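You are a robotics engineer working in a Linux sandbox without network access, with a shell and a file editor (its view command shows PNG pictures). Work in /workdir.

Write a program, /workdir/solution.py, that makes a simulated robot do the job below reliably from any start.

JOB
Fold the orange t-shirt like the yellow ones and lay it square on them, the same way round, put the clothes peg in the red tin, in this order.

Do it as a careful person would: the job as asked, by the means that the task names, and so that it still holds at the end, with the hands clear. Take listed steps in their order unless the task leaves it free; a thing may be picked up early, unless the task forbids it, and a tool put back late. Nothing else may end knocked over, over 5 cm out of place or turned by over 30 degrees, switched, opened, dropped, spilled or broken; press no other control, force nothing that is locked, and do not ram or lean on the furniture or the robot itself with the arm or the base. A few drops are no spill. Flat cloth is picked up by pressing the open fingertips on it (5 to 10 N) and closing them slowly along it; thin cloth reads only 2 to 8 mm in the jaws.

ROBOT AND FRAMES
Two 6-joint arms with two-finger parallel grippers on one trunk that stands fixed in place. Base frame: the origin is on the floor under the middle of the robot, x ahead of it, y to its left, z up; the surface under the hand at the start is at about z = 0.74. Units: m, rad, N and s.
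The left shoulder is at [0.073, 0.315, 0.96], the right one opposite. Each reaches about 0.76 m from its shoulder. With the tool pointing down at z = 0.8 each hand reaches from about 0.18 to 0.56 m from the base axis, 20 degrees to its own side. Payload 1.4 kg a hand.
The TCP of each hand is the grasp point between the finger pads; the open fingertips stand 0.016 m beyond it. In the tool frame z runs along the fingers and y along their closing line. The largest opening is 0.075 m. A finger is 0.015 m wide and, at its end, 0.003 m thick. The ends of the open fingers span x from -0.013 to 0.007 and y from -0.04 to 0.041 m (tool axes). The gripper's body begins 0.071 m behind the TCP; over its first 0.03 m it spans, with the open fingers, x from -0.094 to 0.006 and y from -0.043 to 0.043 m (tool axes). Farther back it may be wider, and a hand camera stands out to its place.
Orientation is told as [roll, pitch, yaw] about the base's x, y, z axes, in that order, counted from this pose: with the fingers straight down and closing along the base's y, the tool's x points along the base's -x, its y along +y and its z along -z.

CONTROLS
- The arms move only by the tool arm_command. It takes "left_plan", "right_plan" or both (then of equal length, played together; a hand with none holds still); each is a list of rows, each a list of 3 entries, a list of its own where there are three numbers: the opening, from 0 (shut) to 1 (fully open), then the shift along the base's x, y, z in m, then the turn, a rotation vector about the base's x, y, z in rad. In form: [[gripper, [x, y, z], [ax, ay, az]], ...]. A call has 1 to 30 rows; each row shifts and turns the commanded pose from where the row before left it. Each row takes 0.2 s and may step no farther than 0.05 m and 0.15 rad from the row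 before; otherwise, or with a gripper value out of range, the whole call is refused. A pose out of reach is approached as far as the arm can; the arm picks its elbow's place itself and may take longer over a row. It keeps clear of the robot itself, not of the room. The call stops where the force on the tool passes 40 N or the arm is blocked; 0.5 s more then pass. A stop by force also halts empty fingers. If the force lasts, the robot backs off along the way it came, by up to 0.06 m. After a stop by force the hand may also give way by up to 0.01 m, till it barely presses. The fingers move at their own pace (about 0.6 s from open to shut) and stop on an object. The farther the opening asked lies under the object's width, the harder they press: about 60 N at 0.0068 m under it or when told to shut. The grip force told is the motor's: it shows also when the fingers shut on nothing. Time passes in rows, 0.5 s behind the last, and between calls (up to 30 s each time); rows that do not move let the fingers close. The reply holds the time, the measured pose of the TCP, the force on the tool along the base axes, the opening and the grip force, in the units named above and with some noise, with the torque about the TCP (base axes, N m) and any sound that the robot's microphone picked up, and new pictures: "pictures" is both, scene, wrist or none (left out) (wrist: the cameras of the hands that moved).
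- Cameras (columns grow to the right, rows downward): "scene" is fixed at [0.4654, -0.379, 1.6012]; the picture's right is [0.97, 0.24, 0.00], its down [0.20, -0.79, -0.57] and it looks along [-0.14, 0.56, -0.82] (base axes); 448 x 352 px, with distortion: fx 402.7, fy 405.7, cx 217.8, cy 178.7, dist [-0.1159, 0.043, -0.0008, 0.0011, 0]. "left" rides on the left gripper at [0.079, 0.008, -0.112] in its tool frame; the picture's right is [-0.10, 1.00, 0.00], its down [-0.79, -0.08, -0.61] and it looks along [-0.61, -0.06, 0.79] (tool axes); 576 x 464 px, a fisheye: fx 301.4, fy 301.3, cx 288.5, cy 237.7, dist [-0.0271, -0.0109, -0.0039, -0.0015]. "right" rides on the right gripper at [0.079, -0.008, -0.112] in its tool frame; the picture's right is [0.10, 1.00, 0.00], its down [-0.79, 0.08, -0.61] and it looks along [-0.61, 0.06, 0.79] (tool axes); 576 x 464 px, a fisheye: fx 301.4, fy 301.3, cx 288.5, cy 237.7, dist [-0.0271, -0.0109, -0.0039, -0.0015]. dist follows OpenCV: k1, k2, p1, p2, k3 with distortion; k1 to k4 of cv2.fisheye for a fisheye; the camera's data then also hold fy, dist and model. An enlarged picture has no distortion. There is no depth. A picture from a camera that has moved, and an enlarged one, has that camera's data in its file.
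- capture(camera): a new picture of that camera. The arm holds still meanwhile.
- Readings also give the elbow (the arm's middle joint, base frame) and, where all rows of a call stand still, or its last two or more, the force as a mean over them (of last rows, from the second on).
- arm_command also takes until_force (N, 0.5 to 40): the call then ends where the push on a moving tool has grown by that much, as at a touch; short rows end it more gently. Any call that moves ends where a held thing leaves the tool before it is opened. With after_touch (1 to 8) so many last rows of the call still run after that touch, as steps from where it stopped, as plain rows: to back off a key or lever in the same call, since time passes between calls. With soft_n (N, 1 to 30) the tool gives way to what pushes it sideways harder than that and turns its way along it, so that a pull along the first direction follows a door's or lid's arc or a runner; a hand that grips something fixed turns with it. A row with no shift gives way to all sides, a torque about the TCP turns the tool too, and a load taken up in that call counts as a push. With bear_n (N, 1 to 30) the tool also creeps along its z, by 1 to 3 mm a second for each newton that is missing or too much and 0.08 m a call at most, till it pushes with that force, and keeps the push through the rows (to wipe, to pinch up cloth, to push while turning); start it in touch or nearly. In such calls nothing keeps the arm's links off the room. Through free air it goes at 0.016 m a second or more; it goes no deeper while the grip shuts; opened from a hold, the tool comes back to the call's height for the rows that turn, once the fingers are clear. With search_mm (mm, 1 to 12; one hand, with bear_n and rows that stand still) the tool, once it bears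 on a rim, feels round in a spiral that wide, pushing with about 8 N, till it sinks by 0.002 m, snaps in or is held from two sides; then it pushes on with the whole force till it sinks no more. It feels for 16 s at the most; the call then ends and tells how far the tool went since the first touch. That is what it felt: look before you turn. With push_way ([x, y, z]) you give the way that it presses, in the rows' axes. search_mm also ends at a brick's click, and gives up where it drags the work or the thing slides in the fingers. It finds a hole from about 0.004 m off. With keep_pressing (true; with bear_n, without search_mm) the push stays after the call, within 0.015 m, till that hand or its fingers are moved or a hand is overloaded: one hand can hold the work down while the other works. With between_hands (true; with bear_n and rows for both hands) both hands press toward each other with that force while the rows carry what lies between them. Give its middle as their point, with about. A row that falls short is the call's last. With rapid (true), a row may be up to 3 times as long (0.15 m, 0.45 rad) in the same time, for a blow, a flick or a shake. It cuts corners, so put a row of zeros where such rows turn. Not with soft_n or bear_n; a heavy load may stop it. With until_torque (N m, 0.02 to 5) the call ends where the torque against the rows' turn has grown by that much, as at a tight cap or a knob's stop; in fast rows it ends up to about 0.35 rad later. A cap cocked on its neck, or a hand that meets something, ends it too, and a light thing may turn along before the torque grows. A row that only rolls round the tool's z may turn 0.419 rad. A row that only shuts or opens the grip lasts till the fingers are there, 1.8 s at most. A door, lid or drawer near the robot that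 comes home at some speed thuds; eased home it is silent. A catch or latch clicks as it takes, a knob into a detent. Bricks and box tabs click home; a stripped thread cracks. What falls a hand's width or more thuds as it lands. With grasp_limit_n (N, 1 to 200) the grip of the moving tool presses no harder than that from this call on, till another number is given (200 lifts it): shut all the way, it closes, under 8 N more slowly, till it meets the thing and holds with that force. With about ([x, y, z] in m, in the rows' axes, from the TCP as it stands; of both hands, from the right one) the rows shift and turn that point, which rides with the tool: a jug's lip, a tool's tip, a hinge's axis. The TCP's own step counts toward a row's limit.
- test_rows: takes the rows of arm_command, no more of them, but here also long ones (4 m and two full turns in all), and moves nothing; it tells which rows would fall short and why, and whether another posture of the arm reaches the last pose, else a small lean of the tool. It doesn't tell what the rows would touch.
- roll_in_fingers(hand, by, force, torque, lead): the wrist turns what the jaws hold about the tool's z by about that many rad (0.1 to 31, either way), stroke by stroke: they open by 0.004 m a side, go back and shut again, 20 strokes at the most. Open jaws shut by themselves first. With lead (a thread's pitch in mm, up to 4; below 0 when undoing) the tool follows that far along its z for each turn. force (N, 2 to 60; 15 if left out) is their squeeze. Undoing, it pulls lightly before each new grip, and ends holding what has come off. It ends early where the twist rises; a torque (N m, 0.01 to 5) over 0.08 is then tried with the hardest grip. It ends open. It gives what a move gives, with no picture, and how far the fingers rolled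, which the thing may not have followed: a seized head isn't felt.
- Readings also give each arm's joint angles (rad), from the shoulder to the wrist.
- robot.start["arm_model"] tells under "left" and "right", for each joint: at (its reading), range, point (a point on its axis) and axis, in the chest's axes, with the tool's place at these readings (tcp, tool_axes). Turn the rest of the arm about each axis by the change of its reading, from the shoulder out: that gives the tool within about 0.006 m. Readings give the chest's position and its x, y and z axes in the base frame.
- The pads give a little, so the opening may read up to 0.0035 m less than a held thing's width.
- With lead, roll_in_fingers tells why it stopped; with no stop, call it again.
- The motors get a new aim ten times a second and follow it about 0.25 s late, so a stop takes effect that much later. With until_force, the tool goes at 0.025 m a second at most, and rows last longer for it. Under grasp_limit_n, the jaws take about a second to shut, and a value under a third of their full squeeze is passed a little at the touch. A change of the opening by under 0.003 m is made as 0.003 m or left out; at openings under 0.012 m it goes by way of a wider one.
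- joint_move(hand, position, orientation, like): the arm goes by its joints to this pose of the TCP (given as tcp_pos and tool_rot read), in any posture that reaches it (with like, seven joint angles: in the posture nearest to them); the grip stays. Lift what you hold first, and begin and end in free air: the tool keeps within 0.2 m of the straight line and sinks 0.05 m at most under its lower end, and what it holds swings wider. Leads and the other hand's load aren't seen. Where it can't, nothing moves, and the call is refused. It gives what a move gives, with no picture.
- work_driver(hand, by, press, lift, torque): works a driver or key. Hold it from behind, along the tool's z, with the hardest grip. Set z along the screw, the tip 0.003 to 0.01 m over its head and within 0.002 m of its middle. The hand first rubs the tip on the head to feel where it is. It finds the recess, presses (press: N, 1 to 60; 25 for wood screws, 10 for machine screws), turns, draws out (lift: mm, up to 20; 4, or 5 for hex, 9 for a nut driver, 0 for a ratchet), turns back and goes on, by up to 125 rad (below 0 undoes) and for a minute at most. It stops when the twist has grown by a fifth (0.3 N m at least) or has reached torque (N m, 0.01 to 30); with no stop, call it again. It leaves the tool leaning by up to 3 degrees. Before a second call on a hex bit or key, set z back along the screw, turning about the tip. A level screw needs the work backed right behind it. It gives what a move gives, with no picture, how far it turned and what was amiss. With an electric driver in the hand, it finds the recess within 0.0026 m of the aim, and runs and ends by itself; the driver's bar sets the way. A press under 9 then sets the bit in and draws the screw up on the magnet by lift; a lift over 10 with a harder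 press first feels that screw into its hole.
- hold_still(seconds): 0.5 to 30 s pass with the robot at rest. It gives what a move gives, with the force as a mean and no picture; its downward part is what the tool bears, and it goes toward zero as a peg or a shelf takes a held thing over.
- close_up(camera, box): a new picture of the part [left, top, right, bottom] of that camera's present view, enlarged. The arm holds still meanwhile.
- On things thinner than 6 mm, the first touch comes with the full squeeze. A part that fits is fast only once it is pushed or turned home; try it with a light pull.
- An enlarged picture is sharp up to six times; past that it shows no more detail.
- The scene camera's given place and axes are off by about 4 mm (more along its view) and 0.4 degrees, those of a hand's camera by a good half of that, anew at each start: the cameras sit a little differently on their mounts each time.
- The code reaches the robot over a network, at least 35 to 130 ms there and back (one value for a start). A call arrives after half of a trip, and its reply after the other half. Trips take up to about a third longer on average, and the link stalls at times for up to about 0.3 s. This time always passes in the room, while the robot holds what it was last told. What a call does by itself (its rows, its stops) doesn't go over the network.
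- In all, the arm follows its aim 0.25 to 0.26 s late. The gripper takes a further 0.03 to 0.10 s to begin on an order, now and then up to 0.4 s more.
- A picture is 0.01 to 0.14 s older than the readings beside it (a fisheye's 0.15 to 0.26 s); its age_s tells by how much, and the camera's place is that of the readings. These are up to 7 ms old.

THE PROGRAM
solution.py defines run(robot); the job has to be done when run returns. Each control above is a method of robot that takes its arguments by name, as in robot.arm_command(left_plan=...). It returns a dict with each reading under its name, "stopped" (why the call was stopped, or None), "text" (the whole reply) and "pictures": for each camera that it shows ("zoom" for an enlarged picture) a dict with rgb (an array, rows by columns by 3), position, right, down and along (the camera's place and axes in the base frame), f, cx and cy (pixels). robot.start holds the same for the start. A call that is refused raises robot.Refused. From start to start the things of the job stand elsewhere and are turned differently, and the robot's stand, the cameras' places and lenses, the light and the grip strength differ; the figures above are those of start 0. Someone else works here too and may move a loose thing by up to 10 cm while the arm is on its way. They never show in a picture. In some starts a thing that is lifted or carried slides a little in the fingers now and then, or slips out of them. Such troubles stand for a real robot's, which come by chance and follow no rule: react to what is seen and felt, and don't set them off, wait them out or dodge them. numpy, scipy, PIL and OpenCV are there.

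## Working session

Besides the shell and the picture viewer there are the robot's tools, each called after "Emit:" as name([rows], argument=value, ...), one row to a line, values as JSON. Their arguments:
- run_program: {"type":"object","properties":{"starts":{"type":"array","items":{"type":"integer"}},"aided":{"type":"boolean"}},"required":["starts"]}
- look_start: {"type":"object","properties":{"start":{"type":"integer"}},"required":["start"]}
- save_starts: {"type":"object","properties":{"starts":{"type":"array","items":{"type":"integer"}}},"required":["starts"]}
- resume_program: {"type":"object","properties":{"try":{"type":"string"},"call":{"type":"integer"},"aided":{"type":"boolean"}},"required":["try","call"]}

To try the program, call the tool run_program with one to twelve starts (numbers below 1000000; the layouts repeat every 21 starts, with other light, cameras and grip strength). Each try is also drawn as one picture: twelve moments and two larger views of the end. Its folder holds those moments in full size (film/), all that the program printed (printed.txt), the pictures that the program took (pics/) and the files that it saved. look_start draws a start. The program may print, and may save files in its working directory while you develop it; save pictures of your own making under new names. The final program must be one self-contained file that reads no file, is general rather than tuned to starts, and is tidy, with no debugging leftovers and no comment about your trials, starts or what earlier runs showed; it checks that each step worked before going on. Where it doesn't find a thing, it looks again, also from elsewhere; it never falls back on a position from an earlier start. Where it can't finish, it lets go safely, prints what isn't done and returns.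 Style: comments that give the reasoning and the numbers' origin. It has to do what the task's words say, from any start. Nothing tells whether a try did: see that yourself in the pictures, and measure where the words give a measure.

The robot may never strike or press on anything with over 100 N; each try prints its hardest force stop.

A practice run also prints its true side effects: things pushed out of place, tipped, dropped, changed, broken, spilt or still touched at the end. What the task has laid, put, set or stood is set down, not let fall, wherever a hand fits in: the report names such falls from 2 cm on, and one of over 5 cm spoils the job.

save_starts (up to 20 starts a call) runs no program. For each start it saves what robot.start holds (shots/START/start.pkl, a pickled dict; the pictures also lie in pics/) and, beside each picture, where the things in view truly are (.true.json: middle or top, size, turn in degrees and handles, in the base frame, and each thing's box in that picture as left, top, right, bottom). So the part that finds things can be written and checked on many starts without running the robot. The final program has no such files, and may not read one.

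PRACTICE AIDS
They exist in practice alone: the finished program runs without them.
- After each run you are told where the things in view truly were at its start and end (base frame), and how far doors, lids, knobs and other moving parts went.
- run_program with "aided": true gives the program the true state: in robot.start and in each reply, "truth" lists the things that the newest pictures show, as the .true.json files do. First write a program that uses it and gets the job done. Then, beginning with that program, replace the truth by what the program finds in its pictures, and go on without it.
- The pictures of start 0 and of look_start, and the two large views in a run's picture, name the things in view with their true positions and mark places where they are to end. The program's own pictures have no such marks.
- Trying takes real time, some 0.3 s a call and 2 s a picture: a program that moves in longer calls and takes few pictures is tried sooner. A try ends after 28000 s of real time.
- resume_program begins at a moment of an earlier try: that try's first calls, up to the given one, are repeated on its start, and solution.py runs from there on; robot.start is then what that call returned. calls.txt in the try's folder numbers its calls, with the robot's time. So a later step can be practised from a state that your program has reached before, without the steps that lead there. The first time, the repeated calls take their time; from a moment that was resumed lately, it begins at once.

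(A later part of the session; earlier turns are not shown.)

Emit:
run_program(starts=[300,301,302,303,304,305,306,307,308,309,310,311], aided=true)

```text
start 300: the program ran to its end; ended at 193 s after 104 calls; force stops 0; side effects: none; picture: runs/027_start300/film.png
truly, at the start (base frame, m): orange t-shirt middle [0.45, -0.177, 0.742], its own corners (two of the hem, then the upper outer ends) [[0.209, -0.025, 0.742], [0.229, -0.357, 0.742], [0.58, -0.421, 0.743], [0.549, 0.082, 0.743]], the middle of its top edge [0.653, -0.164, 0.742], 100% lying open; clothes peg middle [0.486, 0.206, 0.747], turned -89.0 degrees; peg tin top [0.637, 0.212, 0.744], turned -99.0 degrees; folded yellow t-shirt middle [0.305, 0.282, 0.771], turned -82.0 degrees; folded yellow t-shirt middle [0.319, 0.281, 0.75], turned -84.0 degrees
truly, at the end (base frame, m): orange t-shirt middle [0.3, 0.28, 0.795], its own corners (two of the hem, then the upper outer ends) [[0.38, 0.307, 0.795], [0.379, 0.257, 0.809], [0.35, 0.312, 0.797], [0.355, 0.236, 0.808]], the middle of its top edge [0.416, 0.287, 0.783], 29% lying open; clothes peg middle [0.664, 0.207, 0.751], turned -99.0 degrees; peg tin top [0.637, 0.212, 0.744], turned -99.0 degrees; porch post middle [0.24, -0.575, 0.764], turned -90.0 degrees; porch post middle [0.32, -0.575, 0.764], turned -90.0 degrees; gable with a hole middle [0.245, -0.635, 0.777], turned 0.0 degrees; long plain log middle [0.245, -0.695, 0.75], turned 0.0 degrees; chimney middle [0.42, -0.575, 0.759], turned -90.0 degrees; plain gable middle [0.425, -0.635, 0.777], turned 0.0 degrees; long green log middle [0.245, -0.745, 0.75], turned 0.0 degrees; long green log middle [0.425, -0.695, 0.75], turned 0.0 degrees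; long plain log middle [0.245, -0.795, 0.75], turned 0.0 degrees; long plain log middle [0.425, -0.745, 0.75], turned 0.0 degrees; long plain log middle [0.245, -0.845, 0.75], turned 0.0 degrees; folded yellow t-shirt middle [0.305, 0.282, 0.771], turned -82.0 degrees; long plain log middle [0.425, -0.795, 0.75], turned 0.0 degrees
The shirt is on the pile and the peg is in the tin.

start 301: the program ran to its end; ended at 205 s after 106 calls; force stops 0; side effects: clothes peg was let fall 2 cm into its place; picture: runs/027_start301/film.png
truly, at the start (base frame, m): orange t-shirt middle [0.46, -0.157, 0.742], its own corners (two of the hem, then the upper outer ends) [[0.235, 0.017, 0.742], [0.223, -0.315, 0.742], [0.566, -0.413, 0.743], [0.583, 0.091, 0.742]], the middle of its top edge [0.663, -0.164, 0.742], 100% lying open; clothes peg middle [0.524, 0.334, 0.747], turned -87.0 degrees; peg tin top [0.736, 0.279, 0.744], turned -86.0 degrees; folded yellow t-shirt middle [0.356, 0.293, 0.771], turned -84.0 degrees; folded yellow t-shirt middle [0.369, 0.291, 0.75], turned -86.0 degrees
truly, at the end (base frame, m): orange t-shirt middle [0.348, 0.294, 0.798], its own corners (two of the hem, then the upper outer ends) [[0.42, 0.322, 0.791], [0.424, 0.29, 0.786], [0.393, 0.307, 0.791], [0.409, 0.241, 0.808]], the middle of its top edge [0.465, 0.302, 0.783], 27% lying open; clothes peg middle [0.707, 0.291, 0.751], turned -86.0 degrees; peg tin top [0.708, 0.278, 0.744], turned -86.0 degrees; porch post middle [0.29, -0.525, 0.764], turned -90.0 degrees; gable with a hole middle [0.295, -0.585, 0.777], turned 0.0 degrees; porch post middle [0.37, -0.525, 0.764], turned -90.0 degrees; long plain log middle [0.295, -0.645, 0.75],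 turned 0.0 degrees; long green log middle [0.295, -0.695, 0.75], turned 0.0 degrees; chimney middle [0.47, -0.525, 0.759], turned -90.0 degrees; long plain log middle [0.295, -0.745, 0.75], turned 0.0 degrees; plain gable middle [0.475, -0.585, 0.777], turned 0.0 degrees; long plain log middle [0.295, -0.795, 0.75], turned 0.0 degrees; long plain log middle [0.475, -0.695, 0.75], turned 0.0 degrees; folded yellow t-shirt middle [0.356, 0.293, 0.771], turned -84.0 degrees; long plain log middle [0.475, -0.745, 0.75], turned 0.0 degrees; folded yellow t-shirt middle [0.369, 0.291, 0.75], turned -86.0 degrees
The shirt is on the pile and the peg is in the tin.

start 302: the program ran to its end; ended at 201 s after 104 calls; force stops 0; side effects: none; picture: runs/027_start302/film.png
truly, at the start (base frame, m): orange t-shirt middle [0.458, -0.14, 0.742], its own corners (two of the hem, then the upper outer ends) [[0.218, 0.014, 0.742], [0.236, -0.318, 0.742], [0.586, -0.386, 0.743], [0.559, 0.118, 0.743]], the middle of its top edge [0.661, -0.129, 0.742], 100% lying open; clothes peg middle [0.554, 0.269, 0.747], turned -76.0 degrees; peg tin top [0.667, 0.286, 0.744], turned -72.0 degrees; folded yellow t-shirt middle [0.347, 0.293, 0.771], turned -92.0 degrees; folded yellow t-shirt middle [0.357, 0.283, 0.75], turned -94.0 degrees
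truly, at the end (base frame, m): orange t-shirt middle [0.34, 0.287, 0.797], its own corners (two of the hem, then the upper outer ends) [[0.417, 0.294, 0.797], [0.417, 0.23, 0.788], [0.378, 0.269, 0.786], [0.393, 0.245, 0.808]], the middle of its top edge [0.457, 0.284, 0.783], 30% lying open; clothes peg middle [0.683, 0.304, 0.751], turned -86.0 degrees; peg tin top [0.667, 0.286, 0.744], turned -72.0 degrees; porch post middle [0.29, -0.525, 0.764], turned -90.0 degrees; gable with a hole middle [0.295, -0.585, 0.777], turned 0.0 degrees; porch post middle [0.37, -0.525, 0.764], turned -90.0 degrees; long plain log middle [0.295, -0.645, 0.75], turned 0.0 degrees; long green log middle [0.295, -0.695, 0.75], turned 0.0 degrees; long plain log middle [0.295, -0.745, 0.75], turned 0.0 degrees; chimney middle [0.47, -0.525, 0.759], turned -90.0 degrees; plain gable middle [0.475, -0.585, 0.777], turned 0.0 degrees; long plain log middle [0.295, -0.795, 0.75], turned 0.0 degrees; long plain log middle [0.475, -0.695, 0.75], turned 0.0 degrees; folded yellow t-shirt middle [0.347, 0.293, 0.771], turned -92.0 degrees; long plain log middle [0.475, -0.745, 0.75], turned 0.0 degrees; folded yellow t-shirt middle [0.357, 0.283, 0.75], turned -94.0 degrees
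The shirt is on the pile and the peg is in the tin.

start 303: the program ran to its end; ended at 212 s after 105 calls; force stops 0; side effects: none; picture: runs/027_start303/film.png
truly, at the start (base frame, m): orange t-shirt middle [0.428, -0.172, 0.742], its own corners (two of the hem, then the upper outer ends) [[0.189, -0.017, 0.742], [0.205, -0.349, 0.742], [0.554, -0.418, 0.743], [0.53, 0.086, 0.743]], the middle of its top edge [0.631, -0.162, 0.742], 100% lying open; clothes peg middle [0.514, 0.224, 0.747], turned -95.0 degrees; peg tin top [0.643, 0.215, 0.744], turned -57.0 degrees; folded yellow t-shirt middle [0.304, 0.319, 0.771], turned -83.0 degrees; folded yellow t-shirt middle [0.317, 0.317, 0.75], turned -86.0 degrees; red tin middle [0.643, 0.215, 0.76], turned -57.0 degrees
truly, at the end (base frame, m): orange t-shirt middle [0.292, 0.321, 0.795], its own corners (two of the hem, then the upper outer ends) [[0.376, 0.357, 0.798], [0.376, 0.295, 0.799], [0.342, 0.339, 0.788], [0.358, 0.32, 0.803]], the middle of its top edge [0.41, 0.334, 0.783], 29% lying open; clothes peg middle [0.655, 0.216, 0.751], turned -82.0 degrees; peg tin top [0.643, 0.215, 0.744], turned -57.0 degrees; porch post middle [0.24, -0.525, 0.764], turned -90.0 degrees; gable with a hole middle [0.245, -0.585, 0.777], turned 0.0 degrees; porch post middle [0.32, -0.525, 0.764], turned -90.0 degrees; long plain log middle [0.245, -0.645, 0.75], turned 0.0 degrees; long green log middle [0.245, -0.695, 0.75], turned 0.0 degrees; chimney middle [0.42, -0.525, 0.759], turned -90.0 degrees; plain gable middle [0.425, -0.585, 0.777], turned 0.0 degrees; long plain log middle [0.245, -0.745, 0.75], turned 0.0 degrees; long green log middle [0.425, -0.645, 0.75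], turned 0.0 degrees; long plain log middle [0.245, -0.795, 0.75], turned 0.0 degrees; long plain log middle [0.425, -0.695, 0.75], turned 0.0 degrees; folded yellow t-shirt middle [0.304, 0.319, 0.771], turned -83.0 degrees; long plain log middle [0.425, -0.745, 0.75], turned 0.0 degrees
The shirt is on the pile and the peg is in the tin.

start 304: the program ran to its end; ended at 201 s after 106 calls; force stops 0; side effects: none; picture: runs/027_start304/film.png
truly, at the start (base frame, m): orange t-shirt middle [0.43, -0.207, 0.742], its own corners (two of the hem, then the upper outer ends) [[0.182, -0.066, 0.742], [0.218, -0.397, 0.742], [0.571, -0.446, 0.743], [0.517, 0.056, 0.743]], the middle of its top edge [0.632, -0.186, 0.742], 100% lying open; clothes peg middle [0.485, 0.236, 0.747], turned -95.0 degrees; peg tin top [0.586, 0.319, 0.744], turned -68.0 degrees; folded yellow t-shirt middle [0.291, 0.293, 0.771], turned -96.0 degrees; folded yellow t-shirt middle [0.3, 0.279, 0.75], turned -98.0 degrees; red tin middle [0.586, 0.319, 0.76], turned -68.0 degrees
truly, at the end (base frame, m): orange t-shirt middle [0.28, 0.289, 0.795], its own corners (two of the hem, then the upper outer ends) [[0.401, 0.348, 0.785], [0.365, 0.222, 0.791], [0.349, 0.295, 0.787], [0.316, 0.239, 0.795]], the middle of its top edge [0.392, 0.275, 0.783], 28% lying open; clothes peg middle [0.617, 0.326, 0.752], turned -68.0 degrees; peg tin top [0.586, 0.319, 0.744], turned -68.0 degrees; porch post middle [0.24, -0.575, 0.764], turned -90.0 degrees; gable with a hole middle [0.245, -0.635, 0.777], turned 0.0 degrees; porch post middle [0.32, -0.575, 0.764], turned -90.0 degrees; long plain log middle [0.245, -0.695, 0.75], turned 0.0 degrees; chimney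 middle [0.42, -0.575, 0.759], turned -90.0 degrees; long green log middle [0.245, -0.745, 0.75], turned 0.0 degrees; plain gable middle [0.425, -0.635, 0.777], turned 0.0 degrees; long plain log middle [0.245, -0.795, 0.75], turned 0.0 degrees; long green log middle [0.425, -0.695, 0.75], turned 0.0 degrees; folded yellow t-shirt middle [0.291, 0.293, 0.771], turned -96.0 degrees; long plain log middle [0.425, -0.745, 0.75], turned 0.0 degrees; folded yellow t-shirt middle [0.3, 0.279, 0.75], turned -98.0 degrees; long plain log middle [0.245, -0.845, 0.75], turned 0.0 degrees
The shirt is on the pile and the peg is in the tin.

start 305: the program ran to its end; ended at 197 s after 105 calls; force stops 0; side effects: none; picture: runs/027_start305/film.png
truly, at the start (base frame, m): orange t-shirt middle [0.503, -0.158, 0.742], its own corners (two of the hem, then the upper outer ends) [[0.224, -0.1, 0.742], [0.358, -0.404, 0.742], [0.709, -0.343, 0.743], [0.506, 0.119, 0.743]], the middle of its top edge [0.688, -0.077, 0.742], 100% lying open; clothes peg middle [0.539, 0.258, 0.747], turned -83.0 degrees; peg tin top [0.679, 0.31, 0.744], turned -94.0 degrees; folded yellow t-shirt middle [0.314, 0.307, 0.771], turned -93.0 degrees; folded yellow t-shirt middle [0.324, 0.296, 0.75], turned -95.0 degrees
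truly, at the end (base frame, m): orange t-shirt middle [0.303, 0.302, 0.796], its own corners (two of the hem, then the upper outer ends) [[0.387, 0.321, 0.792], [0.366, 0.245, 0.799], [0.352, 0.283, 0.788], [0.361, 0.274, 0.798]], the middle of its top edge [0.42, 0.311, 0.783], 31% lying open; clothes peg middle [0.697, 0.308, 0.751], turned -84.0 degrees; peg tin top [0.679, 0.31, 0.744], turned -94.0 degrees; porch post middle [0.29, -0.525, 0.764], turned -90.0 degrees; gable with a hole middle [0.295, -0.585, 0.777], turned 0.0 degrees; porch post middle [0.37, -0.525, 0.764], turned -90.0 degrees; long plain log middle [0.295, -0.645, 0.75], turned 0.0 degrees; long green log middle [0.295, -0.695, 0.75], turned 0.0 degrees; long plain log middle [0.295, -0.745, 0.75], turned 0.0 degrees; chimney middle [0.47, -0.525, 0.759], turned -90.0 degrees; plain gable middle [0.475, -0.585, 0.777], turned 0.0 degrees; long plain log middle [0.295, -0.795, 0.75], turned 0.0 degrees; folded yellow t-shirt middle [0.314, 0.307, 0.771], turned -93.0 degrees; long plain log middle [0.475, -0.695, 0.75], turned 0.0 degrees; folded yellow t-shirt middle [0.324, 0.296, 0.75], turned -95.0 degrees; long plain log middle [0.475, -0.745, 0.75], turned 0.0 degrees
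The shirt is on the pile and the peg is in the tin.

start 306: the program ran to its end; ended at 198 s after 105 calls; force stops 0; side effects: none; picture: runs/027_start306/film.png
truly, at the start (base frame, m): orange t-shirt middle [0.423, -0.221, 0.742], its own corners (two of the hem, then the upper outer ends) [[0.193, -0.053, 0.742], [0.19, -0.385, 0.742], [0.536, -0.474, 0.743], [0.54, 0.03, 0.743]], the middle of its top edge [0.626, -0.223, 0.742], 100% lying open; clothes peg middle [0.519, 0.378, 0.747], turned -135.0 degrees; peg tin top [0.628, 0.169, 0.744], turned -65.0 degrees; folded yellow t-shirt middle [0.285, 0.295, 0.771], turned -89.0 degrees; folded yellow t-shirt middle [0.295, 0.287, 0.75], turned -92.0 degrees; red tin middle [0.628, 0.169, 0.76], turned -65.0 degrees
truly, at the end (base frame, m): orange t-shirt middle [0.273, 0.296, 0.795], its own corners (two of the hem, then the upper outer ends) [[0.349, 0.313, 0.794], [0.36, 0.273, 0.791], [0.325, 0.326, 0.791], [0.335, 0.254, 0.796]], the middle of its top edge [0.39, 0.29, 0.783], 28% lying open; clothes peg middle [0.627, 0.189, 0.751], turned -96.0 degrees; peg tin top [0.629, 0.17, 0.744], turned -65.0 degrees; porch post middle [0.24, -0.575, 0.764], turned -90.0 degrees; gable with a hole middle [0.245, -0.635, 0.777], turned 0.0 degrees; porch post middle [0.32, -0.575, 0.764], turned -90.0 degrees; long plain log middle [0.245, -0.695, 0.75], turned 0.0 degrees; chimney middle [0.42, -0.575, 0.759], turned -90.0 degrees; long green log middle [0.245, -0.745, 0.75], turned 0.0 degrees; long plain log middle [0.245, -0.795, 0.75], turned 0.0 degrees; long green log middle [0.425, -0.695, 0.75], turned 0.0 degrees; folded yellow t-shirt middle [0.285, 0.295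, 0.771], turned -89.0 degrees; long plain log middle [0.425, -0.745, 0.75], turned 0.0 degrees; long plain log middle [0.245, -0.845, 0.75], turned 0.0 degrees; folded yellow t-shirt middle [0.295, 0.287, 0.75], turned -92.0 degrees; long plain log middle [0.425, -0.795, 0.75], turned 0.0 degrees
The shirt is on the pile and the peg is in the tin.

start 307: the program ran to its end; ended at 251 s after 130 calls; force stops 0; side effects: none; picture: runs/027_start307/film.png
truly, at the start (base frame, m): orange t-shirt middle [0.562, -0.14, 0.742], its own corners (two of the hem, then the upper outer ends) [[0.348, 0.049, 0.742], [0.315, -0.283, 0.742], [0.652, -0.402, 0.743], [0.701, 0.1, 0.743]], the middle of its top edge [0.764, -0.159, 0.742], 100% lying open; clothes peg middle [0.548, 0.263, 0.747], turned -92.0 degrees; peg tin top [0.697, 0.346, 0.744], turned -128.0 degrees; folded yellow t-shirt middle [0.364, 0.279, 0.771], turned -85.0 degrees; folded yellow t-shirt middle [0.377, 0.275, 0.75], turned -88.0 degrees
truly, at the end (base frame, m): orange t-shirt middle [0.356, 0.269, 0.794], its own corners (two of the hem, then the upper outer ends) [[0.443, 0.359, 0.79], [0.446, 0.243, 0.791], [0.403, 0.243, 0.804], [0.416, 0.302, 0.798]], the middle of its top edge [0.479, 0.274, 0.784], 32% lying open; clothes peg middle [0.71, 0.346, 0.751], turned -91.0 degrees; peg tin top [0.694, 0.346, 0.744], turned -127.0 degrees; porch post middle [0.34, -0.525, 0.764], turned -90.0 degrees; gable with a hole middle [0.345, -0.585, 0.777], turned 0.0 degrees; long plain log middle [0.345, -0.645, 0.75], turned 0.0 degrees; porch post middle [0.42, -0.525, 0.764], turned -90.0 degrees; long green log middle [0.345, -0.695, 0.75], turned 0.0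 degrees; long plain log middle [0.345, -0.745, 0.75], turned 0.0 degrees; chimney middle [0.52, -0.525, 0.759], turned -90.0 degrees; plain gable middle [0.525, -0.585, 0.777], turned 0.0 degrees; long plain log middle [0.345, -0.795, 0.75], turned 0.0 degrees; long plain log middle [0.525, -0.695, 0.75], turned 0.0 degrees; folded yellow t-shirt middle [0.364, 0.279, 0.771], turned -85.0 degrees; long plain log middle [0.525, -0.745, 0.75], turned 0.0 degrees; folded yellow t-shirt middle [0.377, 0.275, 0.75], turned -88.0 degrees
The shirt is on the pile and the peg is in the tin.

start 308: the program ran to its end; ended at 200 s after 115 calls; force stops 0; side effects: none; picture: runs/027_start308/film.png
truly, at the start (base frame, m): orange t-shirt middle [0.44, -0.134, 0.742], its own corners (two of the hem, then the upper outer ends) [[0.183, -0.01, 0.742], [0.241, -0.338, 0.742], [0.597, -0.362, 0.743], [0.509, 0.134, 0.743]], the middle of its top edge [0.64, -0.099, 0.742], 100% lying open; clothes peg middle [0.482, 0.249, 0.747], turned -134.0 degrees; peg tin top [0.688, 0.339, 0.744], turned -56.0 degrees; folded yellow t-shirt middle [0.278, 0.315, 0.771], turned -79.0 degrees; folded yellow t-shirt middle [0.292, 0.315, 0.75], turned -81.0 degrees; porch post middle [0.32, -0.475, 0.764], turned -90.0 degrees; porch post middle [0.24, -0.475, 0.764], turned -90.0 degrees; chimney middle [0.42, -0.475, 0.759], turned -90.0 degrees
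truly, at the end (base frame, m): orange t-shirt middle [0.279, 0.312, 0.795], its own corners (two of the hem, then the upper outer ends) [[0.362, 0.358, 0.793], [0.376, 0.279, 0.79], [0.326, 0.3, 0.795], [0.344, 0.308, 0.797]], the middle of its top edge [0.389, 0.33, 0.782], 30% lying open; clothes peg middle [0.482, 0.249, 0.747], turned -134.0 degrees; peg tin top [0.688, 0.339, 0.744], turned -56.0 degrees; gable with a hole middle [0.245, -0.535, 0.777], turned 0.0 degrees; porch post middle [0.24, -0.475, 0.764], turned -90.0 degrees; porch post middle [0.32, -0.475, 0.764], turned -90.0 degrees; long plain log middle [0.245, -0.595, 0.75], turned 0.0 degrees; long green log middle [0.245, -0.645, 0.75], turned 0.0 degrees; long plain log middle [0.245, -0.695, 0.75], turned 0.0 degrees; plain gable middle [0.425, -0.535, 0.777], turned 0.0 degrees; chimney middle [0.42, -0.475, 0.759], turned -90.0 degrees; long green log middle [0.425, -0.595, 0.75], turned 0.0 degrees; long plain log middle [0.245, -0.745, 0.75], turned 0.0 degrees; long plain log middle [0.425, -0.645, 0.75], turned 0.0 degrees; long plain log middle [0.425, -0.695, 0.75], turned 0.0 degrees; long plain log middle [0.425, -0.745, 0.75], turned 0.0 degrees
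Stopped: the clothes peg is not to be seen.
Not done: put the clothes peg in the red tin.

start 309: the program ran to its end; ended at 204 s after 106 calls; force stops 0; side effects: none; picture: runs/027_start309/film.png
truly, at the start (base frame, m): orange t-shirt middle [0.427, -0.113, 0.742], its own corners (two of the hem, then the upper outer ends) [[0.206, 0.067, 0.742], [0.186, -0.265, 0.742], [0.526, -0.372, 0.743], [0.557, 0.131, 0.743]], the middle of its top edge [0.63, -0.126, 0.742], 100% lying open; clothes peg middle [0.546, 0.249, 0.747], turned -119.0 degrees; peg tin top [0.69, 0.288, 0.744], turned -114.0 degrees; folded yellow t-shirt middle [0.298, 0.367, 0.771], turned -87.0 degrees; folded yellow t-shirt middle [0.31, 0.361, 0.75], turned -90.0 degrees
truly, at the end (base frame, m): orange t-shirt middle [0.281, 0.365, 0.796], its own corners (two of the hem, then the upper outer ends) [[0.389, 0.399, 0.792], [0.373, 0.326, 0.794], [0.334, 0.384, 0.798], [0.319, 0.311, 0.798]], the middle of its top edge [0.396, 0.382, 0.789], 28% lying open; clothes peg middle [0.71, 0.269, 0.751], turned -105.0 degrees; peg tin top [0.694, 0.28, 0.744], turned -109.0 degrees; porch post middle [0.24, -0.525, 0.764], turned -90.0 degrees; gable with a hole middle [0.245, -0.585, 0.777], turned 0.0 degrees; porch post middle [0.32, -0.525, 0.764], turned -90.0 degrees; long plain log middle [0.245, -0.645, 0.75], turned 0.0 degrees; long green log middle [0.245, -0.695, 0.75], turned 0.0 degrees; chimney middle [0.42, -0.525, 0.759], turned -90.0 degrees; plain gable middle [0.425, -0.585, 0.777], turned 0.0 degrees; long plain log middle [0.245, -0.745, 0.75], turned 0.0 degrees; folded yellow t-shirt middle [0.298, 0.367, 0.771], turned -87.0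 degrees; long green log middle [0.425, -0.645, 0.75], turned 0.0 degrees; folded yellow t-shirt middle [0.31, 0.361, 0.75], turned -90.0 degrees; long plain log middle [0.425, -0.695, 0.75], turned 0.0 degrees; long plain log middle [0.245, -0.795, 0.75], turned 0.0 degrees
The shirt is on the pile and the peg is in the tin.

start 310: the program ran to its end; ended at 193 s after 105 calls; force stops 0; side effects: none; picture: runs/027_start310/film.png
truly, at the start (base frame, m): orange t-shirt middle [0.456, -0.087, 0.742], its own corners (two of the hem, then the upper outer ends) [[0.193, 0.024, 0.742], [0.268, -0.301, 0.742], [0.624, -0.307, 0.743], [0.511, 0.185, 0.743]], the middle of its top edge [0.654, -0.041, 0.742], 100% lying open; clothes peg middle [0.477, 0.303, 0.747], turned -110.0 degrees; peg tin top [0.59, 0.252, 0.744], turned -64.0 degrees; folded yellow t-shirt middle [0.28, 0.427, 0.771], turned -88.0 degrees; folded yellow t-shirt middle [0.291, 0.42, 0.75], turned -91.0 degrees; red tin middle [0.59, 0.252, 0.76], turned -64.0 degrees; porch post middle [0.32, -0.475, 0.764], turned -90.0 degrees; porch post middle [0.24, -0.475, 0.764], turned -90.0 degrees; chimney middle [0.42, -0.475, 0.759], turned -90.0 degrees
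truly, at the end (base frame, m): orange t-shirt middle [0.267, 0.425, 0.796], its own corners (two of the hem, then the upper outer ends) [[0.361, 0.467, 0.79], [0.347, 0.408, 0.797], [0.313, 0.428, 0.786], [0.316, 0.381, 0.807]], the middle of its top edge [0.381, 0.442, 0.783], 28% lying open; clothes peg middle [0.601, 0.251, 0.751], turned -85.0 degrees; peg tin top [0.59, 0.252, 0.744], turned -64.0 degrees; gable with a hole middle [0.245, -0.535, 0.777], turned 0.0 degrees; porch post middle [0.24, -0.475, 0.764], turned -90.0 degrees; long plain log middle [0.245, -0.595, 0.75], turned 0.0 degrees; porch post middle [0.32, -0.475, 0.764], turned -90.0 degrees; long green log middle [0.245, -0.645, 0.75], turned 0.0 degrees; long plain log middle [0.245, -0.695, 0.75], turned 0.0 degrees; plain gable middle [0.425, -0.535, 0.777], turned 0.0 degrees; chimney middle [0.42, -0.475, 0.759], turned -90.0 degrees; folded yellow t-shirt middle [0.28, 0.427, 0.771], turned -88.0 degrees; long green log middle [0.425, -0.595, 0.75], turned 0.0 degrees; long plain log middle [0.245, -0.745, 0.75], turned 0.0 degrees; folded yellow t-shirt middle [0.291, 0.42, 0.75], turned -91.0 degrees; long plain log middle [0.425, -0.645, 0.75], turned 0.0 degrees
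The shirt is on the pile and the peg is in the tin.

start 311: the program ran to its end; ended at 200 s after 111 calls; force stops 0; side effects: none; picture: runs/027_start311/film.png
truly, at the start (base frame, m): orange t-shirt middle [0.501, -0.162, 0.742], its own corners (two of the hem, then the upper outer ends) [[0.261, -0.008, 0.742], [0.279, -0.34, 0.742], [0.629, -0.408, 0.743], [0.602, 0.096, 0.743]], the middle of its top edge [0.704, -0.151, 0.742], 100% lying open; clothes peg middle [0.557, 0.347, 0.747], turned -110.0 degrees; peg tin top [0.752, 0.306, 0.744], turned -78.0 degrees; folded yellow t-shirt middle [0.34, 0.304, 0.771], turned -101.0 degrees; folded yellow t-shirt middle [0.348, 0.291, 0.75], turned -104.0 degrees
truly, at the end (base frame, m): orange t-shirt middle [0.327, 0.296, 0.796], its own corners (two of the hem, then the upper outer ends) [[0.422, 0.333, 0.79], [0.401, 0.234, 0.789], [0.395, 0.283, 0.788], [0.37, 0.26, 0.792]], the middle of its top edge [0.447, 0.285, 0.783], 30% lying open; clothes peg middle [0.762, 0.319, 0.751], turned -75.0 degrees; peg tin top [0.747, 0.306, 0.744], turned -79.0 degrees; porch post middle [0.29, -0.525, 0.764], turned -90.0 degrees; gable with a hole middle [0.295, -0.585, 0.777], turned 0.0 degrees; porch post middle [0.37, -0.525, 0.764], turned -90.0 degrees; long plain log middle [0.295, -0.645, 0.75], turned 0.0 degrees; long green log middle [0.295, -0.695, 0.75], turned 0.0 degrees; long plain log middle [0.295, -0.745, 0.75], turned 0.0 degrees; chimney middle [0.47, -0.525, 0.759], turned -90.0 degrees; plain gable middle [0.475, -0.585, 0.777], turned 0.0 degrees; long plain log middle [0.295, -0.795, 0.75], turned 0.0 degrees; long plain log middle [0.475, -0.695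, 0.75], turned 0.0 degrees; folded yellow t-shirt middle [0.34, 0.304, 0.771], turned -101.0 degrees; long plain log middle [0.475, -0.745, 0.75], turned 0.0 degrees; folded yellow t-shirt middle [0.348, 0.291, 0.75], turned -104.0 degrees
The shirt is on the pile and the peg is in the tin.
```

```bash
cd /workdir/dev/fin; ls; wc -l a_core.py b_vision.py c_steps.py w1.py; cat a_core.py
```

```text
a_core.py
b_vision.py
c_steps.py
cand.pkl
final.py
m2.sh
mk.sh
mock2.py
t1.py
t2.py
t3.py
t4.py
t5.py
t6.py
w1.py
  395 a_core.py
  321 b_vision.py
  529 c_steps.py
   38 w1.py
 1283 total
"""Fold the orange t-shirt, lay it on the yellow ones, then put the clothes peg in the red tin.

The yellow shirts lie face up, with their sides and their lower half folded under. The orange one
gets there in two movements, and stays face up throughout:

1. Both hands pinch it on the line of its left side fold and lift it until it hangs. Laid down with
   a swing to the right and back, it comes to lie on both its sides: a strip as wide as the pile.
2. Both hands pinch the strip across its middle and lift it, so that it hangs double. Its ends are
   set on the collar edge of the pile, and the fold is laid back to the opposite edge.

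The arms are soft, and their readings are some degrees off. So every command allows for the joints'
friction, the readings are first calibrated on the outline of the flat shirt, and whatever a hand
is to touch is measured shortly before with a hand's camera.

Units are m, rad and N. A pose is (place of the fingertips, rotation matrix of the tool).
"""
from collections import namedtuple

import cv2
import numpy as np
from scipy import ndimage
from scipy.optimize import least_squares
from scipy.spatial.transform import Rotation

HANDS = ('left', 'right')
UP = np.array([0.0, 0.0, 1.0])
TABLE = 0.74                            # height of the table top
DOWN = np.diag([-1.0, 1.0, -1.0])       # the tool with its fingers straight down
TIP = np.array([-0.003, 0.0, 0.014])    # middle of the fingers' ends, from the TCP in tool axes
LENS = np.array([0.082, 0.0, -0.126])   # the hand's camera, from the fingertips in tool axes


class Stuck(Exception):
    """A step has failed in a way that trying again will not mend."""


# ------------------------------------------------------------------------------------- geometry

def rot(vector):
    return Rotation.from_rotvec(vector).as_matrix()


def turn_between(start, end):
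    """The rotation vector, in base axes, that takes one orientation to another."""
    return Rotation.from_matrix(end @ start.T).as_rotvec()


def blend(start, end, share):
    return rot(share * turn_between(start, end)) @ start


def tool(yaw=0.0, pitch=0.0, roll=0.0):
    """Orientation with the fingers swung ahead by pitch and to the left by roll, heading along yaw."""
    return rot([0, 0, yaw]) @ rot([0, -pitch, 0]) @ rot([roll, 0, 0]) @ DOWN


def heading(angle):
    return np.array([np.cos(angle), np.sin(angle), 0.0])


def bearing(vector):
    return np.arctan2(vector[1], vector[0])


def level_length(vector):
    return np.hypot(vector[0], vector[1])


def steps(limit, step):
    """Values from -limit to limit, both included."""
    return np.arange(-limit, limit + step / 2, step)


def combinations(*axes):
    """All combinations of the given values, as one flat array for each axis."""
    return [axis.ravel() for axis in np.meshgrid(*axes, indexing='ij')]


class Frame:
    """A place and direction on the table: u runs along the direction, v to the left of it."""

    def __init__(self, origin, angle=0.0):
        self.origin = np.array([origin[0], origin[1], TABLE])
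        self.angle = angle
        self.u, self.v = heading(angle), heading(angle + np.pi / 2)

    def at(self, u, v, height=0.0):
        return self.origin + u * self.u + v * self.v + height * UP

    def of(self, points):
        return np.array([(points - self.origin) @ self.u, (points - self.origin) @ self.v])

    def moved(self, u, v, turn=0.0):
        return Frame(self.at(u, v), self.angle + turn)


# -------------------------------------------------------------------------------- model of an arm

# Sizes as in the robot's arm model: where the first joint stands, the second joint's offset from
# it, the three links, and the way from the fifth joint to the TCP in tool axes.
BASE = {'left': np.array([0.06, 0.3, 0.96]), 'right': np.array([0.06, -0.3, 0.96])}
OFFSET, UPPER, FORE, LINK = 0.02, 0.264, 0.2522, 0.074
WRIST = np.array([0.044, 0.0, 0.1663])
# Middle and half width of the three wrist joints' ranges, less 0.03 rad at either stop.
WRIST_MIDDLE, WRIST_RANGE = np.array([-0.24, 0.0, 0.0]), np.array([1.54, 1.54, 2.06])
# Measured on the arm: each joint's stiffness in N m/rad, and how far its own weight pulls it down.
STIFFNESS = np.array([80.0, 80.0, 80.0, 10.0, 10.0, 10.0])
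SAG = np.array([0.0, 0.004, 0.004, 0.0, 0.0, 0.0])
BREAKAWAY = 0.006   # travel of a joint over which its friction builds up or changes its sign


def forward(hand, q):
    """TCP and orientation at these joint angles."""
    out = heading(q[0])
    upper, fore, link = np.cumsum(q[1:4])

    def ray(slope):
        return np.cos(slope) * out + np.sin(slope) * UP

    z = np.cos(q[4]) * ray(link) + np.sin(q[4]) * np.cross(UP, out)
    below = ray(link - np.pi / 2)
    x = np.cos(q[5]) * below + np.sin(q[5]) * np.cross(z, below)
    R = np.stack([x, np.cross(z, x), z], 1)
    wrist = BASE[hand] + OFFSET * out + UPPER * ray(upper) + FORE * ray(fore) + LINK * ray(link)
    return wrist + R @ WRIST, R


def inverse(hand, tcp, R):
    """Joint angles, elbow up, and the span that the two long links must bridge. Takes arrays too."""
    wx, wy, wz = np.moveaxis(tcp - R @ WRIST - BASE[hand], -1, 0)
    x, z = R[..., 0], R[..., 2]
    base = np.arctan2(wy, wx)
    c, s = np.cos(base), np.sin(base)
    link = np.arctan2(z[..., 2], z[..., 0] * c + z[..., 1] * s)
    out, up = np.hypot(wx, wy) - OFFSET - LINK * np.cos(link), wz - LINK * np.sin(link)
    span = np.hypot(out, up)
    d = np.clip(span, 0.05, UPPER + FORE - 1e-6)
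    upper = np.arctan2(up, out) + np.arccos((d * d + UPPER ** 2 - FORE ** 2) / (2 * d * UPPER))
    fore = np.arctan2(up, out) - np.arccos((d * d + FORE ** 2 - UPPER ** 2) / (2 * d * FORE))
    below = np.stack([np.sin(link) * c, np.sin(link) * s, -np.cos(link)], -1)
    q = [base, upper, fore - upper, (link - fore + np.pi) % (2 * np.pi) - np.pi,
         np.arcsin(np.clip(z[..., 1] * c - z[..., 0] * s, -1, 1)),
         np.arctan2((np.cross(below, x) * z).sum(-1), (below * x).sum(-1))]
    return np.stack(q, -1), span


def angles_for(hand, tip, R):
    return inverse(hand, tip - R @ TIP, R)[0]


def strain(hand, tip, R, spare):
    """How far a pose lies beyond the arm's reach less a spare length; 0.1 rad counts as 1 cm."""
    q, span = inverse(hand, tip - R @ TIP, R)
    wrist = 0.1 * (abs(q[..., 3:] - WRIST_MIDDLE) - WRIST_RANGE).max(-1)
    return np.maximum(0, spare + np.maximum.reduce([span - UPPER - FORE, 0.1 - span, wrist]))


def lean(hand, tip, R, spare):
    """The orientation leant outward as little as it takes to bring the pose within reach."""
    axis = np.cross(tip - BASE[hand], UP)
    angles = np.arange(0, 1.6, 0.01)
    options = rot(angles[:, None] * axis / np.linalg.norm(axis)) @ R
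    return options[np.argmin(strain(hand, tip, options, spare) + 0.004 * angles)]


def command(hand, q, drag):
    """The TCP pose to ask for, so that the joints come to rest at q.

    Friction stops each joint short of its aim by a dead band, measured by coming to one pose from
    both sides. drag tells for each joint, from -1 to 1, which way it is being pulled through it.
    """
    dead_band = np.array([0.006, 0.016 + 0.016 * np.cos(q[1]), 0.017, 0.0255, 0.023, 0.023])
    return forward(hand, q + SAG + dead_band * drag)


def yield_under(hand, q, force):
    """How far beyond q the joints must be aimed for the fingertips to press down with this force."""
    def height(angles):
        tcp, R = forward(hand, angles)
        return (tcp + R @ TIP)[2]

    levers = np.array([(height(q + 1e-5 * axis) - height(q)) / 1e-5 for axis in np.eye(6)])
    return -force * levers / STIFFNESS


def hand_points(width):
    """Points on fingers, gripper body and camera, from the fingertips in tool axes."""
    fingers = [(x, side * (width / 2 + 0.004 + 0.4 * back), -back)
               for back in np.arange(0, 0.09, 0.012) for x in (0.01, -0.01 - 0.65 * back)
               for side in (1, -1)]
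    body = [(x, y, z) for x in (0.01, -0.04, -0.092) for y in (-0.05, 0.05)
            for z in (-0.085, -0.115, -0.17)]
    camera = [LENS + (x, y, z) for x in (-0.017, 0.017) for y in (-0.025, 0.025) for z in (-0.022, 0.008)]
    return np.array(fingers + body + camera)


Block = namedtuple('Block', 'frame half_u half_v height')
PLATE = Block(Frame((0, 0)), 0.164, 0.436, 0.118)   # the plate that carries the arms


def clash(tip, R, points, blocks):
    """How deep these points of the hand reach into any block; below 0, the gap. Takes arrays too."""
    places = tip[..., None, :] + points @ np.swapaxes(R, -1, -2)
    depths = []
    for block in blocks:
        u, v = block.frame.of(places)
        inside = [block.half_u - abs(u), block.half_v - abs(v), TABLE + block.height - places[..., 2]]
        depths.append(np.minimum.reduce(inside).max(-1))
    return np.maximum.reduce(depths)


# ------------------------------------------------------------------------------ arms and cameras

NARROW = 0.2    # an opening at which the fingers hide little from the hand's camera
AXES = ('right', 'down', 'along')


def corrected(pic, errors):
    """A hand's picture with its camera where it truly was.

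    errors holds six offsets of the joints' readings, then the camera's shift and turn on its mount.
    """
    tcp_read, R_read = forward(pic['hand'], pic['q'])
    tcp, R = forward(pic['hand'], pic['q'] + errors[:6])
    turn = R @ rot(errors[9:]) @ R_read.T
    position = tcp + R @ (R_read.T @ (pic['position'] - tcp_read) + errors[6:9])
    return dict(pic, position=position, **{axis: turn @ pic[axis] for axis in AXES})


class Rig:
    """The robot, moved by poses of the fingertips, with friction and reading errors allowed for."""

    def __init__(self, robot):
        self.robot, self.reply = robot, robot.start
        self.scene = robot.start['pictures']['scene']
        self.scene_grey = table_grey(self.scene)
        self.grip = dict.fromkeys(HANDS, NARROW)
        self.errors = {hand: np.zeros(12) for hand in HANDS}
        self.drag = {hand: np.zeros(6) for hand in HANDS}
        # Rows are steps from the commanded pose, which no reading tells, so it is tracked here.
        self.aim = {hand: command(hand, self.angles(hand), 0) for hand in HANDS}
        self.tracked = dict.fromkeys(HANDS, False)

    def reading(self, hand):
        """TCP and orientation as the robot reads them."""
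        R = Rotation.from_euler('xyz', self.reply[hand + '_tool_rot']).as_matrix() @ DOWN
        return np.array(self.reply[hand + '_tcp_pos']), R

    def angles(self, hand):
        return inverse(hand, *self.reading(hand))[0]

    def pose(self, hand):
        """Where the fingertips truly are."""
        tcp, R = forward(hand, self.angles(hand) + self.errors[hand][:6])
        return tcp + R @ TIP, R

    def as_read(self, hand, pose, spare=0.014):
        """What the readings will show once the hand truly has this pose."""
        tip = np.array(pose[0], float)
        q = angles_for(hand, tip, lean(hand, tip, pose[1], spare))
        tcp, R = forward(hand, q - self.errors[hand][:6])
        return tcp + R @ TIP, R

    def width(self, hand):
        return self.reply[hand + '_width']

    def stopped(self, why=''):
        return bool(self.reply['stopped']) and why in self.reply['stopped']

    def holds(self, hand, least):
        """Whether something at least this thick is between the shut fingers."""
        if self.stopped():
            self.reply = self.robot.hold_still(seconds=1.0)   # jaws that lost their thing shut first
        return self.width(hand) >= least

    def send(self, rows, drag=None, **options):
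        """Play rows and follow the commanded pose. True if they ran to their end."""
        self.reply = self.robot.arm_command(**{hand + '_plan': rows[hand] for hand in rows}, **options)
        done = not self.stopped() and not any('out of reach' in name for name in self.reply)
        for hand in rows:
            self.grip[hand] = rows[hand][-1][0]
            tcp, R = self.aim[hand]
            for _, shift, turn in rows[hand]:
                tcp, R = tcp + shift, rot(turn) @ R
            if not done:
                # A call that ends early leaves the measured pose as the commanded one.
                tcp, R = self.reading(hand)
                self.drag[hand], self.tracked[hand] = np.zeros(6), False
            elif drag:
                # Where the arm came to rest hints at the command too; leaning on that stops drift.
                hint = command(hand, self.angles(hand), drag[hand])
                trust = 0.6 if self.tracked[hand] else 1.0
                tcp, R = tcp + trust * (hint[0] - tcp), blend(R, hint[1], trust)
                self.drag[hand], self.tracked[hand] = drag[hand], True
            self.aim[hand] = tcp, R
        if self.stopped('passed its limit'):
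            raise Stuck('a hand has met something in its way')
        return done

    def follow(self, ways, speed, spare, **options):
        """Go in straight lines through poses given as readings, the hands in step."""
        q = {hand: self.angles(hand) for hand in ways}
        starts = {hand: (tcp + R @ TIP, R) for hand in ways for tcp, R in [self.reading(hand)]}
        aim, drag, rows = dict(self.aim), dict(self.drag), {hand: [] for hand in ways}
        for poses in zip(*ways.values()):
            ends = {hand: (tip, lean(hand, tip, R, spare)) for hand, (tip, R) in zip(ways, poses)}
            # A row lasts 0.2 s; 0.65 rad/s is about as fast as rows may turn.
            seconds = max(max(np.linalg.norm(ends[hand][0] - tip) / speed,
                              np.linalg.norm(turn_between(R, ends[hand][1])) / 0.65)
                          for hand, (tip, R) in starts.items())
            count = max(1, int(np.ceil(seconds / 0.2)))
            for share in np.arange(1, count + 1) / count:
                moves = {}
                for hand, (tip, R) in starts.items():
                    tip = tip + share * (ends[hand][0] - tip)
                    new = angles_for(hand, tip, lean(hand, tip, blend(R, ends[hand][1], share), spare))
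                    drag[hand] = np.clip(drag[hand] + (new - q[hand]) / BREAKAWAY, -1, 1)
                    tcp, R = command(hand, new, drag[hand])
                    moves[hand] = tcp - aim[hand][0], turn_between(aim[hand][1], R)
                    q[hand], aim[hand] = new, (tcp, R)
                # Steps that leaning or friction has made too long for one row are split.
                parts = 1 + int(max(max(np.linalg.norm(shift) / 0.049, np.linalg.norm(turn) / 0.148)
                                    for shift, turn in moves.values()))
                for hand, (shift, turn) in moves.items():
                    rows[hand] += [[self.grip[hand], (shift / parts).tolist(), (turn / parts).tolist()]] * parts
            starts = ends
        total = max(map(len, rows.values()))
        return all(self.send({hand: rows[hand][first:first + 30] for hand in ways},
                             drag if first + 30 >= total else None, **options)
                   for first in range(0, total, 30))

    def move(self, speed=0.22, within=None, **ways):
        """Take each hand named through its list of poses.

        A hand that ends farther than within from its last pose is sent there again, and so is one
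        that a stop or the end of its reach has left 2 cm short.
        """
        spare = 0.014
        ways = {hand: [self.as_read(hand, pose, spare) for pose in way] for hand, way in ways.items()}
        done = self.follow(ways, speed, spare)
        for _ in range(2):
            limit = within if done else within or 0.02
            if limit is None or self.stopped('left the tool'):
                return
            off = {hand: way[-1:] for hand, way in ways.items() for tcp, R in [self.reading(hand)]
                   if np.linalg.norm(tcp + R @ TIP - way[-1][0]) > limit}
            if not off:
                return
            spare += 0 if done else 0.01
            done = self.follow(off, min(speed, 0.1), spare)

    def move_both(self, pairs, speed):
        self.move(speed, left=[pair[0] for pair in pairs], right=[pair[1] for pair in pairs])

    def press(self, force, **poses):
        """Set the fingertips down at these poses, then let the joints' own springs press them on."""
        rows, drag = {}, {}
        for hand, pose in poses.items():
            q = angles_for(hand, *self.as_read(hand, pose))
            beyond = yield_under(hand, q, force)
            arriving = np.clip(self.drag[hand] + (q - self.angles(hand)) / BREAKAWAY, -1, 1)
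            drag[hand] = np.clip(arriving + beyond / 0.01, -1, 1)
            (tcp, R), rows[hand] = self.aim[hand], []
            # Two rows come down, four build up the push.
            for part, push in ((0.5, 0), (1, 0), (1, 0.25), (1, 0.5), (1, 0.75), (1, 1)):
                goal = command(hand, q + push * beyond, arriving + push * (drag[hand] - arriving))
                shift, turn = part * (goal[0] - tcp), part * turn_between(R, goal[1])
                rows[hand].append([self.grip[hand], shift.tolist(), turn.tolist()])
                tcp, R = tcp + shift, rot(turn) @ R
        if self.send(rows):
            self.drag.update(drag)

    def jaws(self, hands, openings, sink=0.0, **options):
        """Run the jaws through these openings, a row each, sinking by so much in every row."""
        rows = [[float(opening), [0, 0, -sink], [0, 0, 0]] for opening in openings]
        return self.send(dict.fromkeys(hands, rows), **options)

    def look(self, hand):
        """A picture from this hand's camera."""
        # The arm trails its command and the picture its readings, by about 0.25 s each.
        self.reply = self.robot.hold_still(seconds=0.7)
        pic = self.robot.capture(camera=hand)['pictures'][hand]
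        pic = corrected(dict(pic, hand=hand, q=self.angles(hand), width=self.width(hand)), self.errors[hand])
        return dict(pic, grey=table_grey(pic))

    def overview(self, xs, ys):
        """An enlarged picture of this part of the table from the scene camera."""
        corners = project(self.scene, np.array([(x, y, TABLE) for x in xs for y in ys]))
        size = np.array(self.scene['rgb'].shape[1::-1])
        low = np.clip(corners.min(0), 0, size - 20)
        high = np.clip(corners.max(0), low + 20, size)
        reply = self.robot.close_up(camera='scene', box=[int(edge) for edge in (*low, *high)])
        return dict(reply['pictures']['zoom'], grey=self.scene_grey)
```

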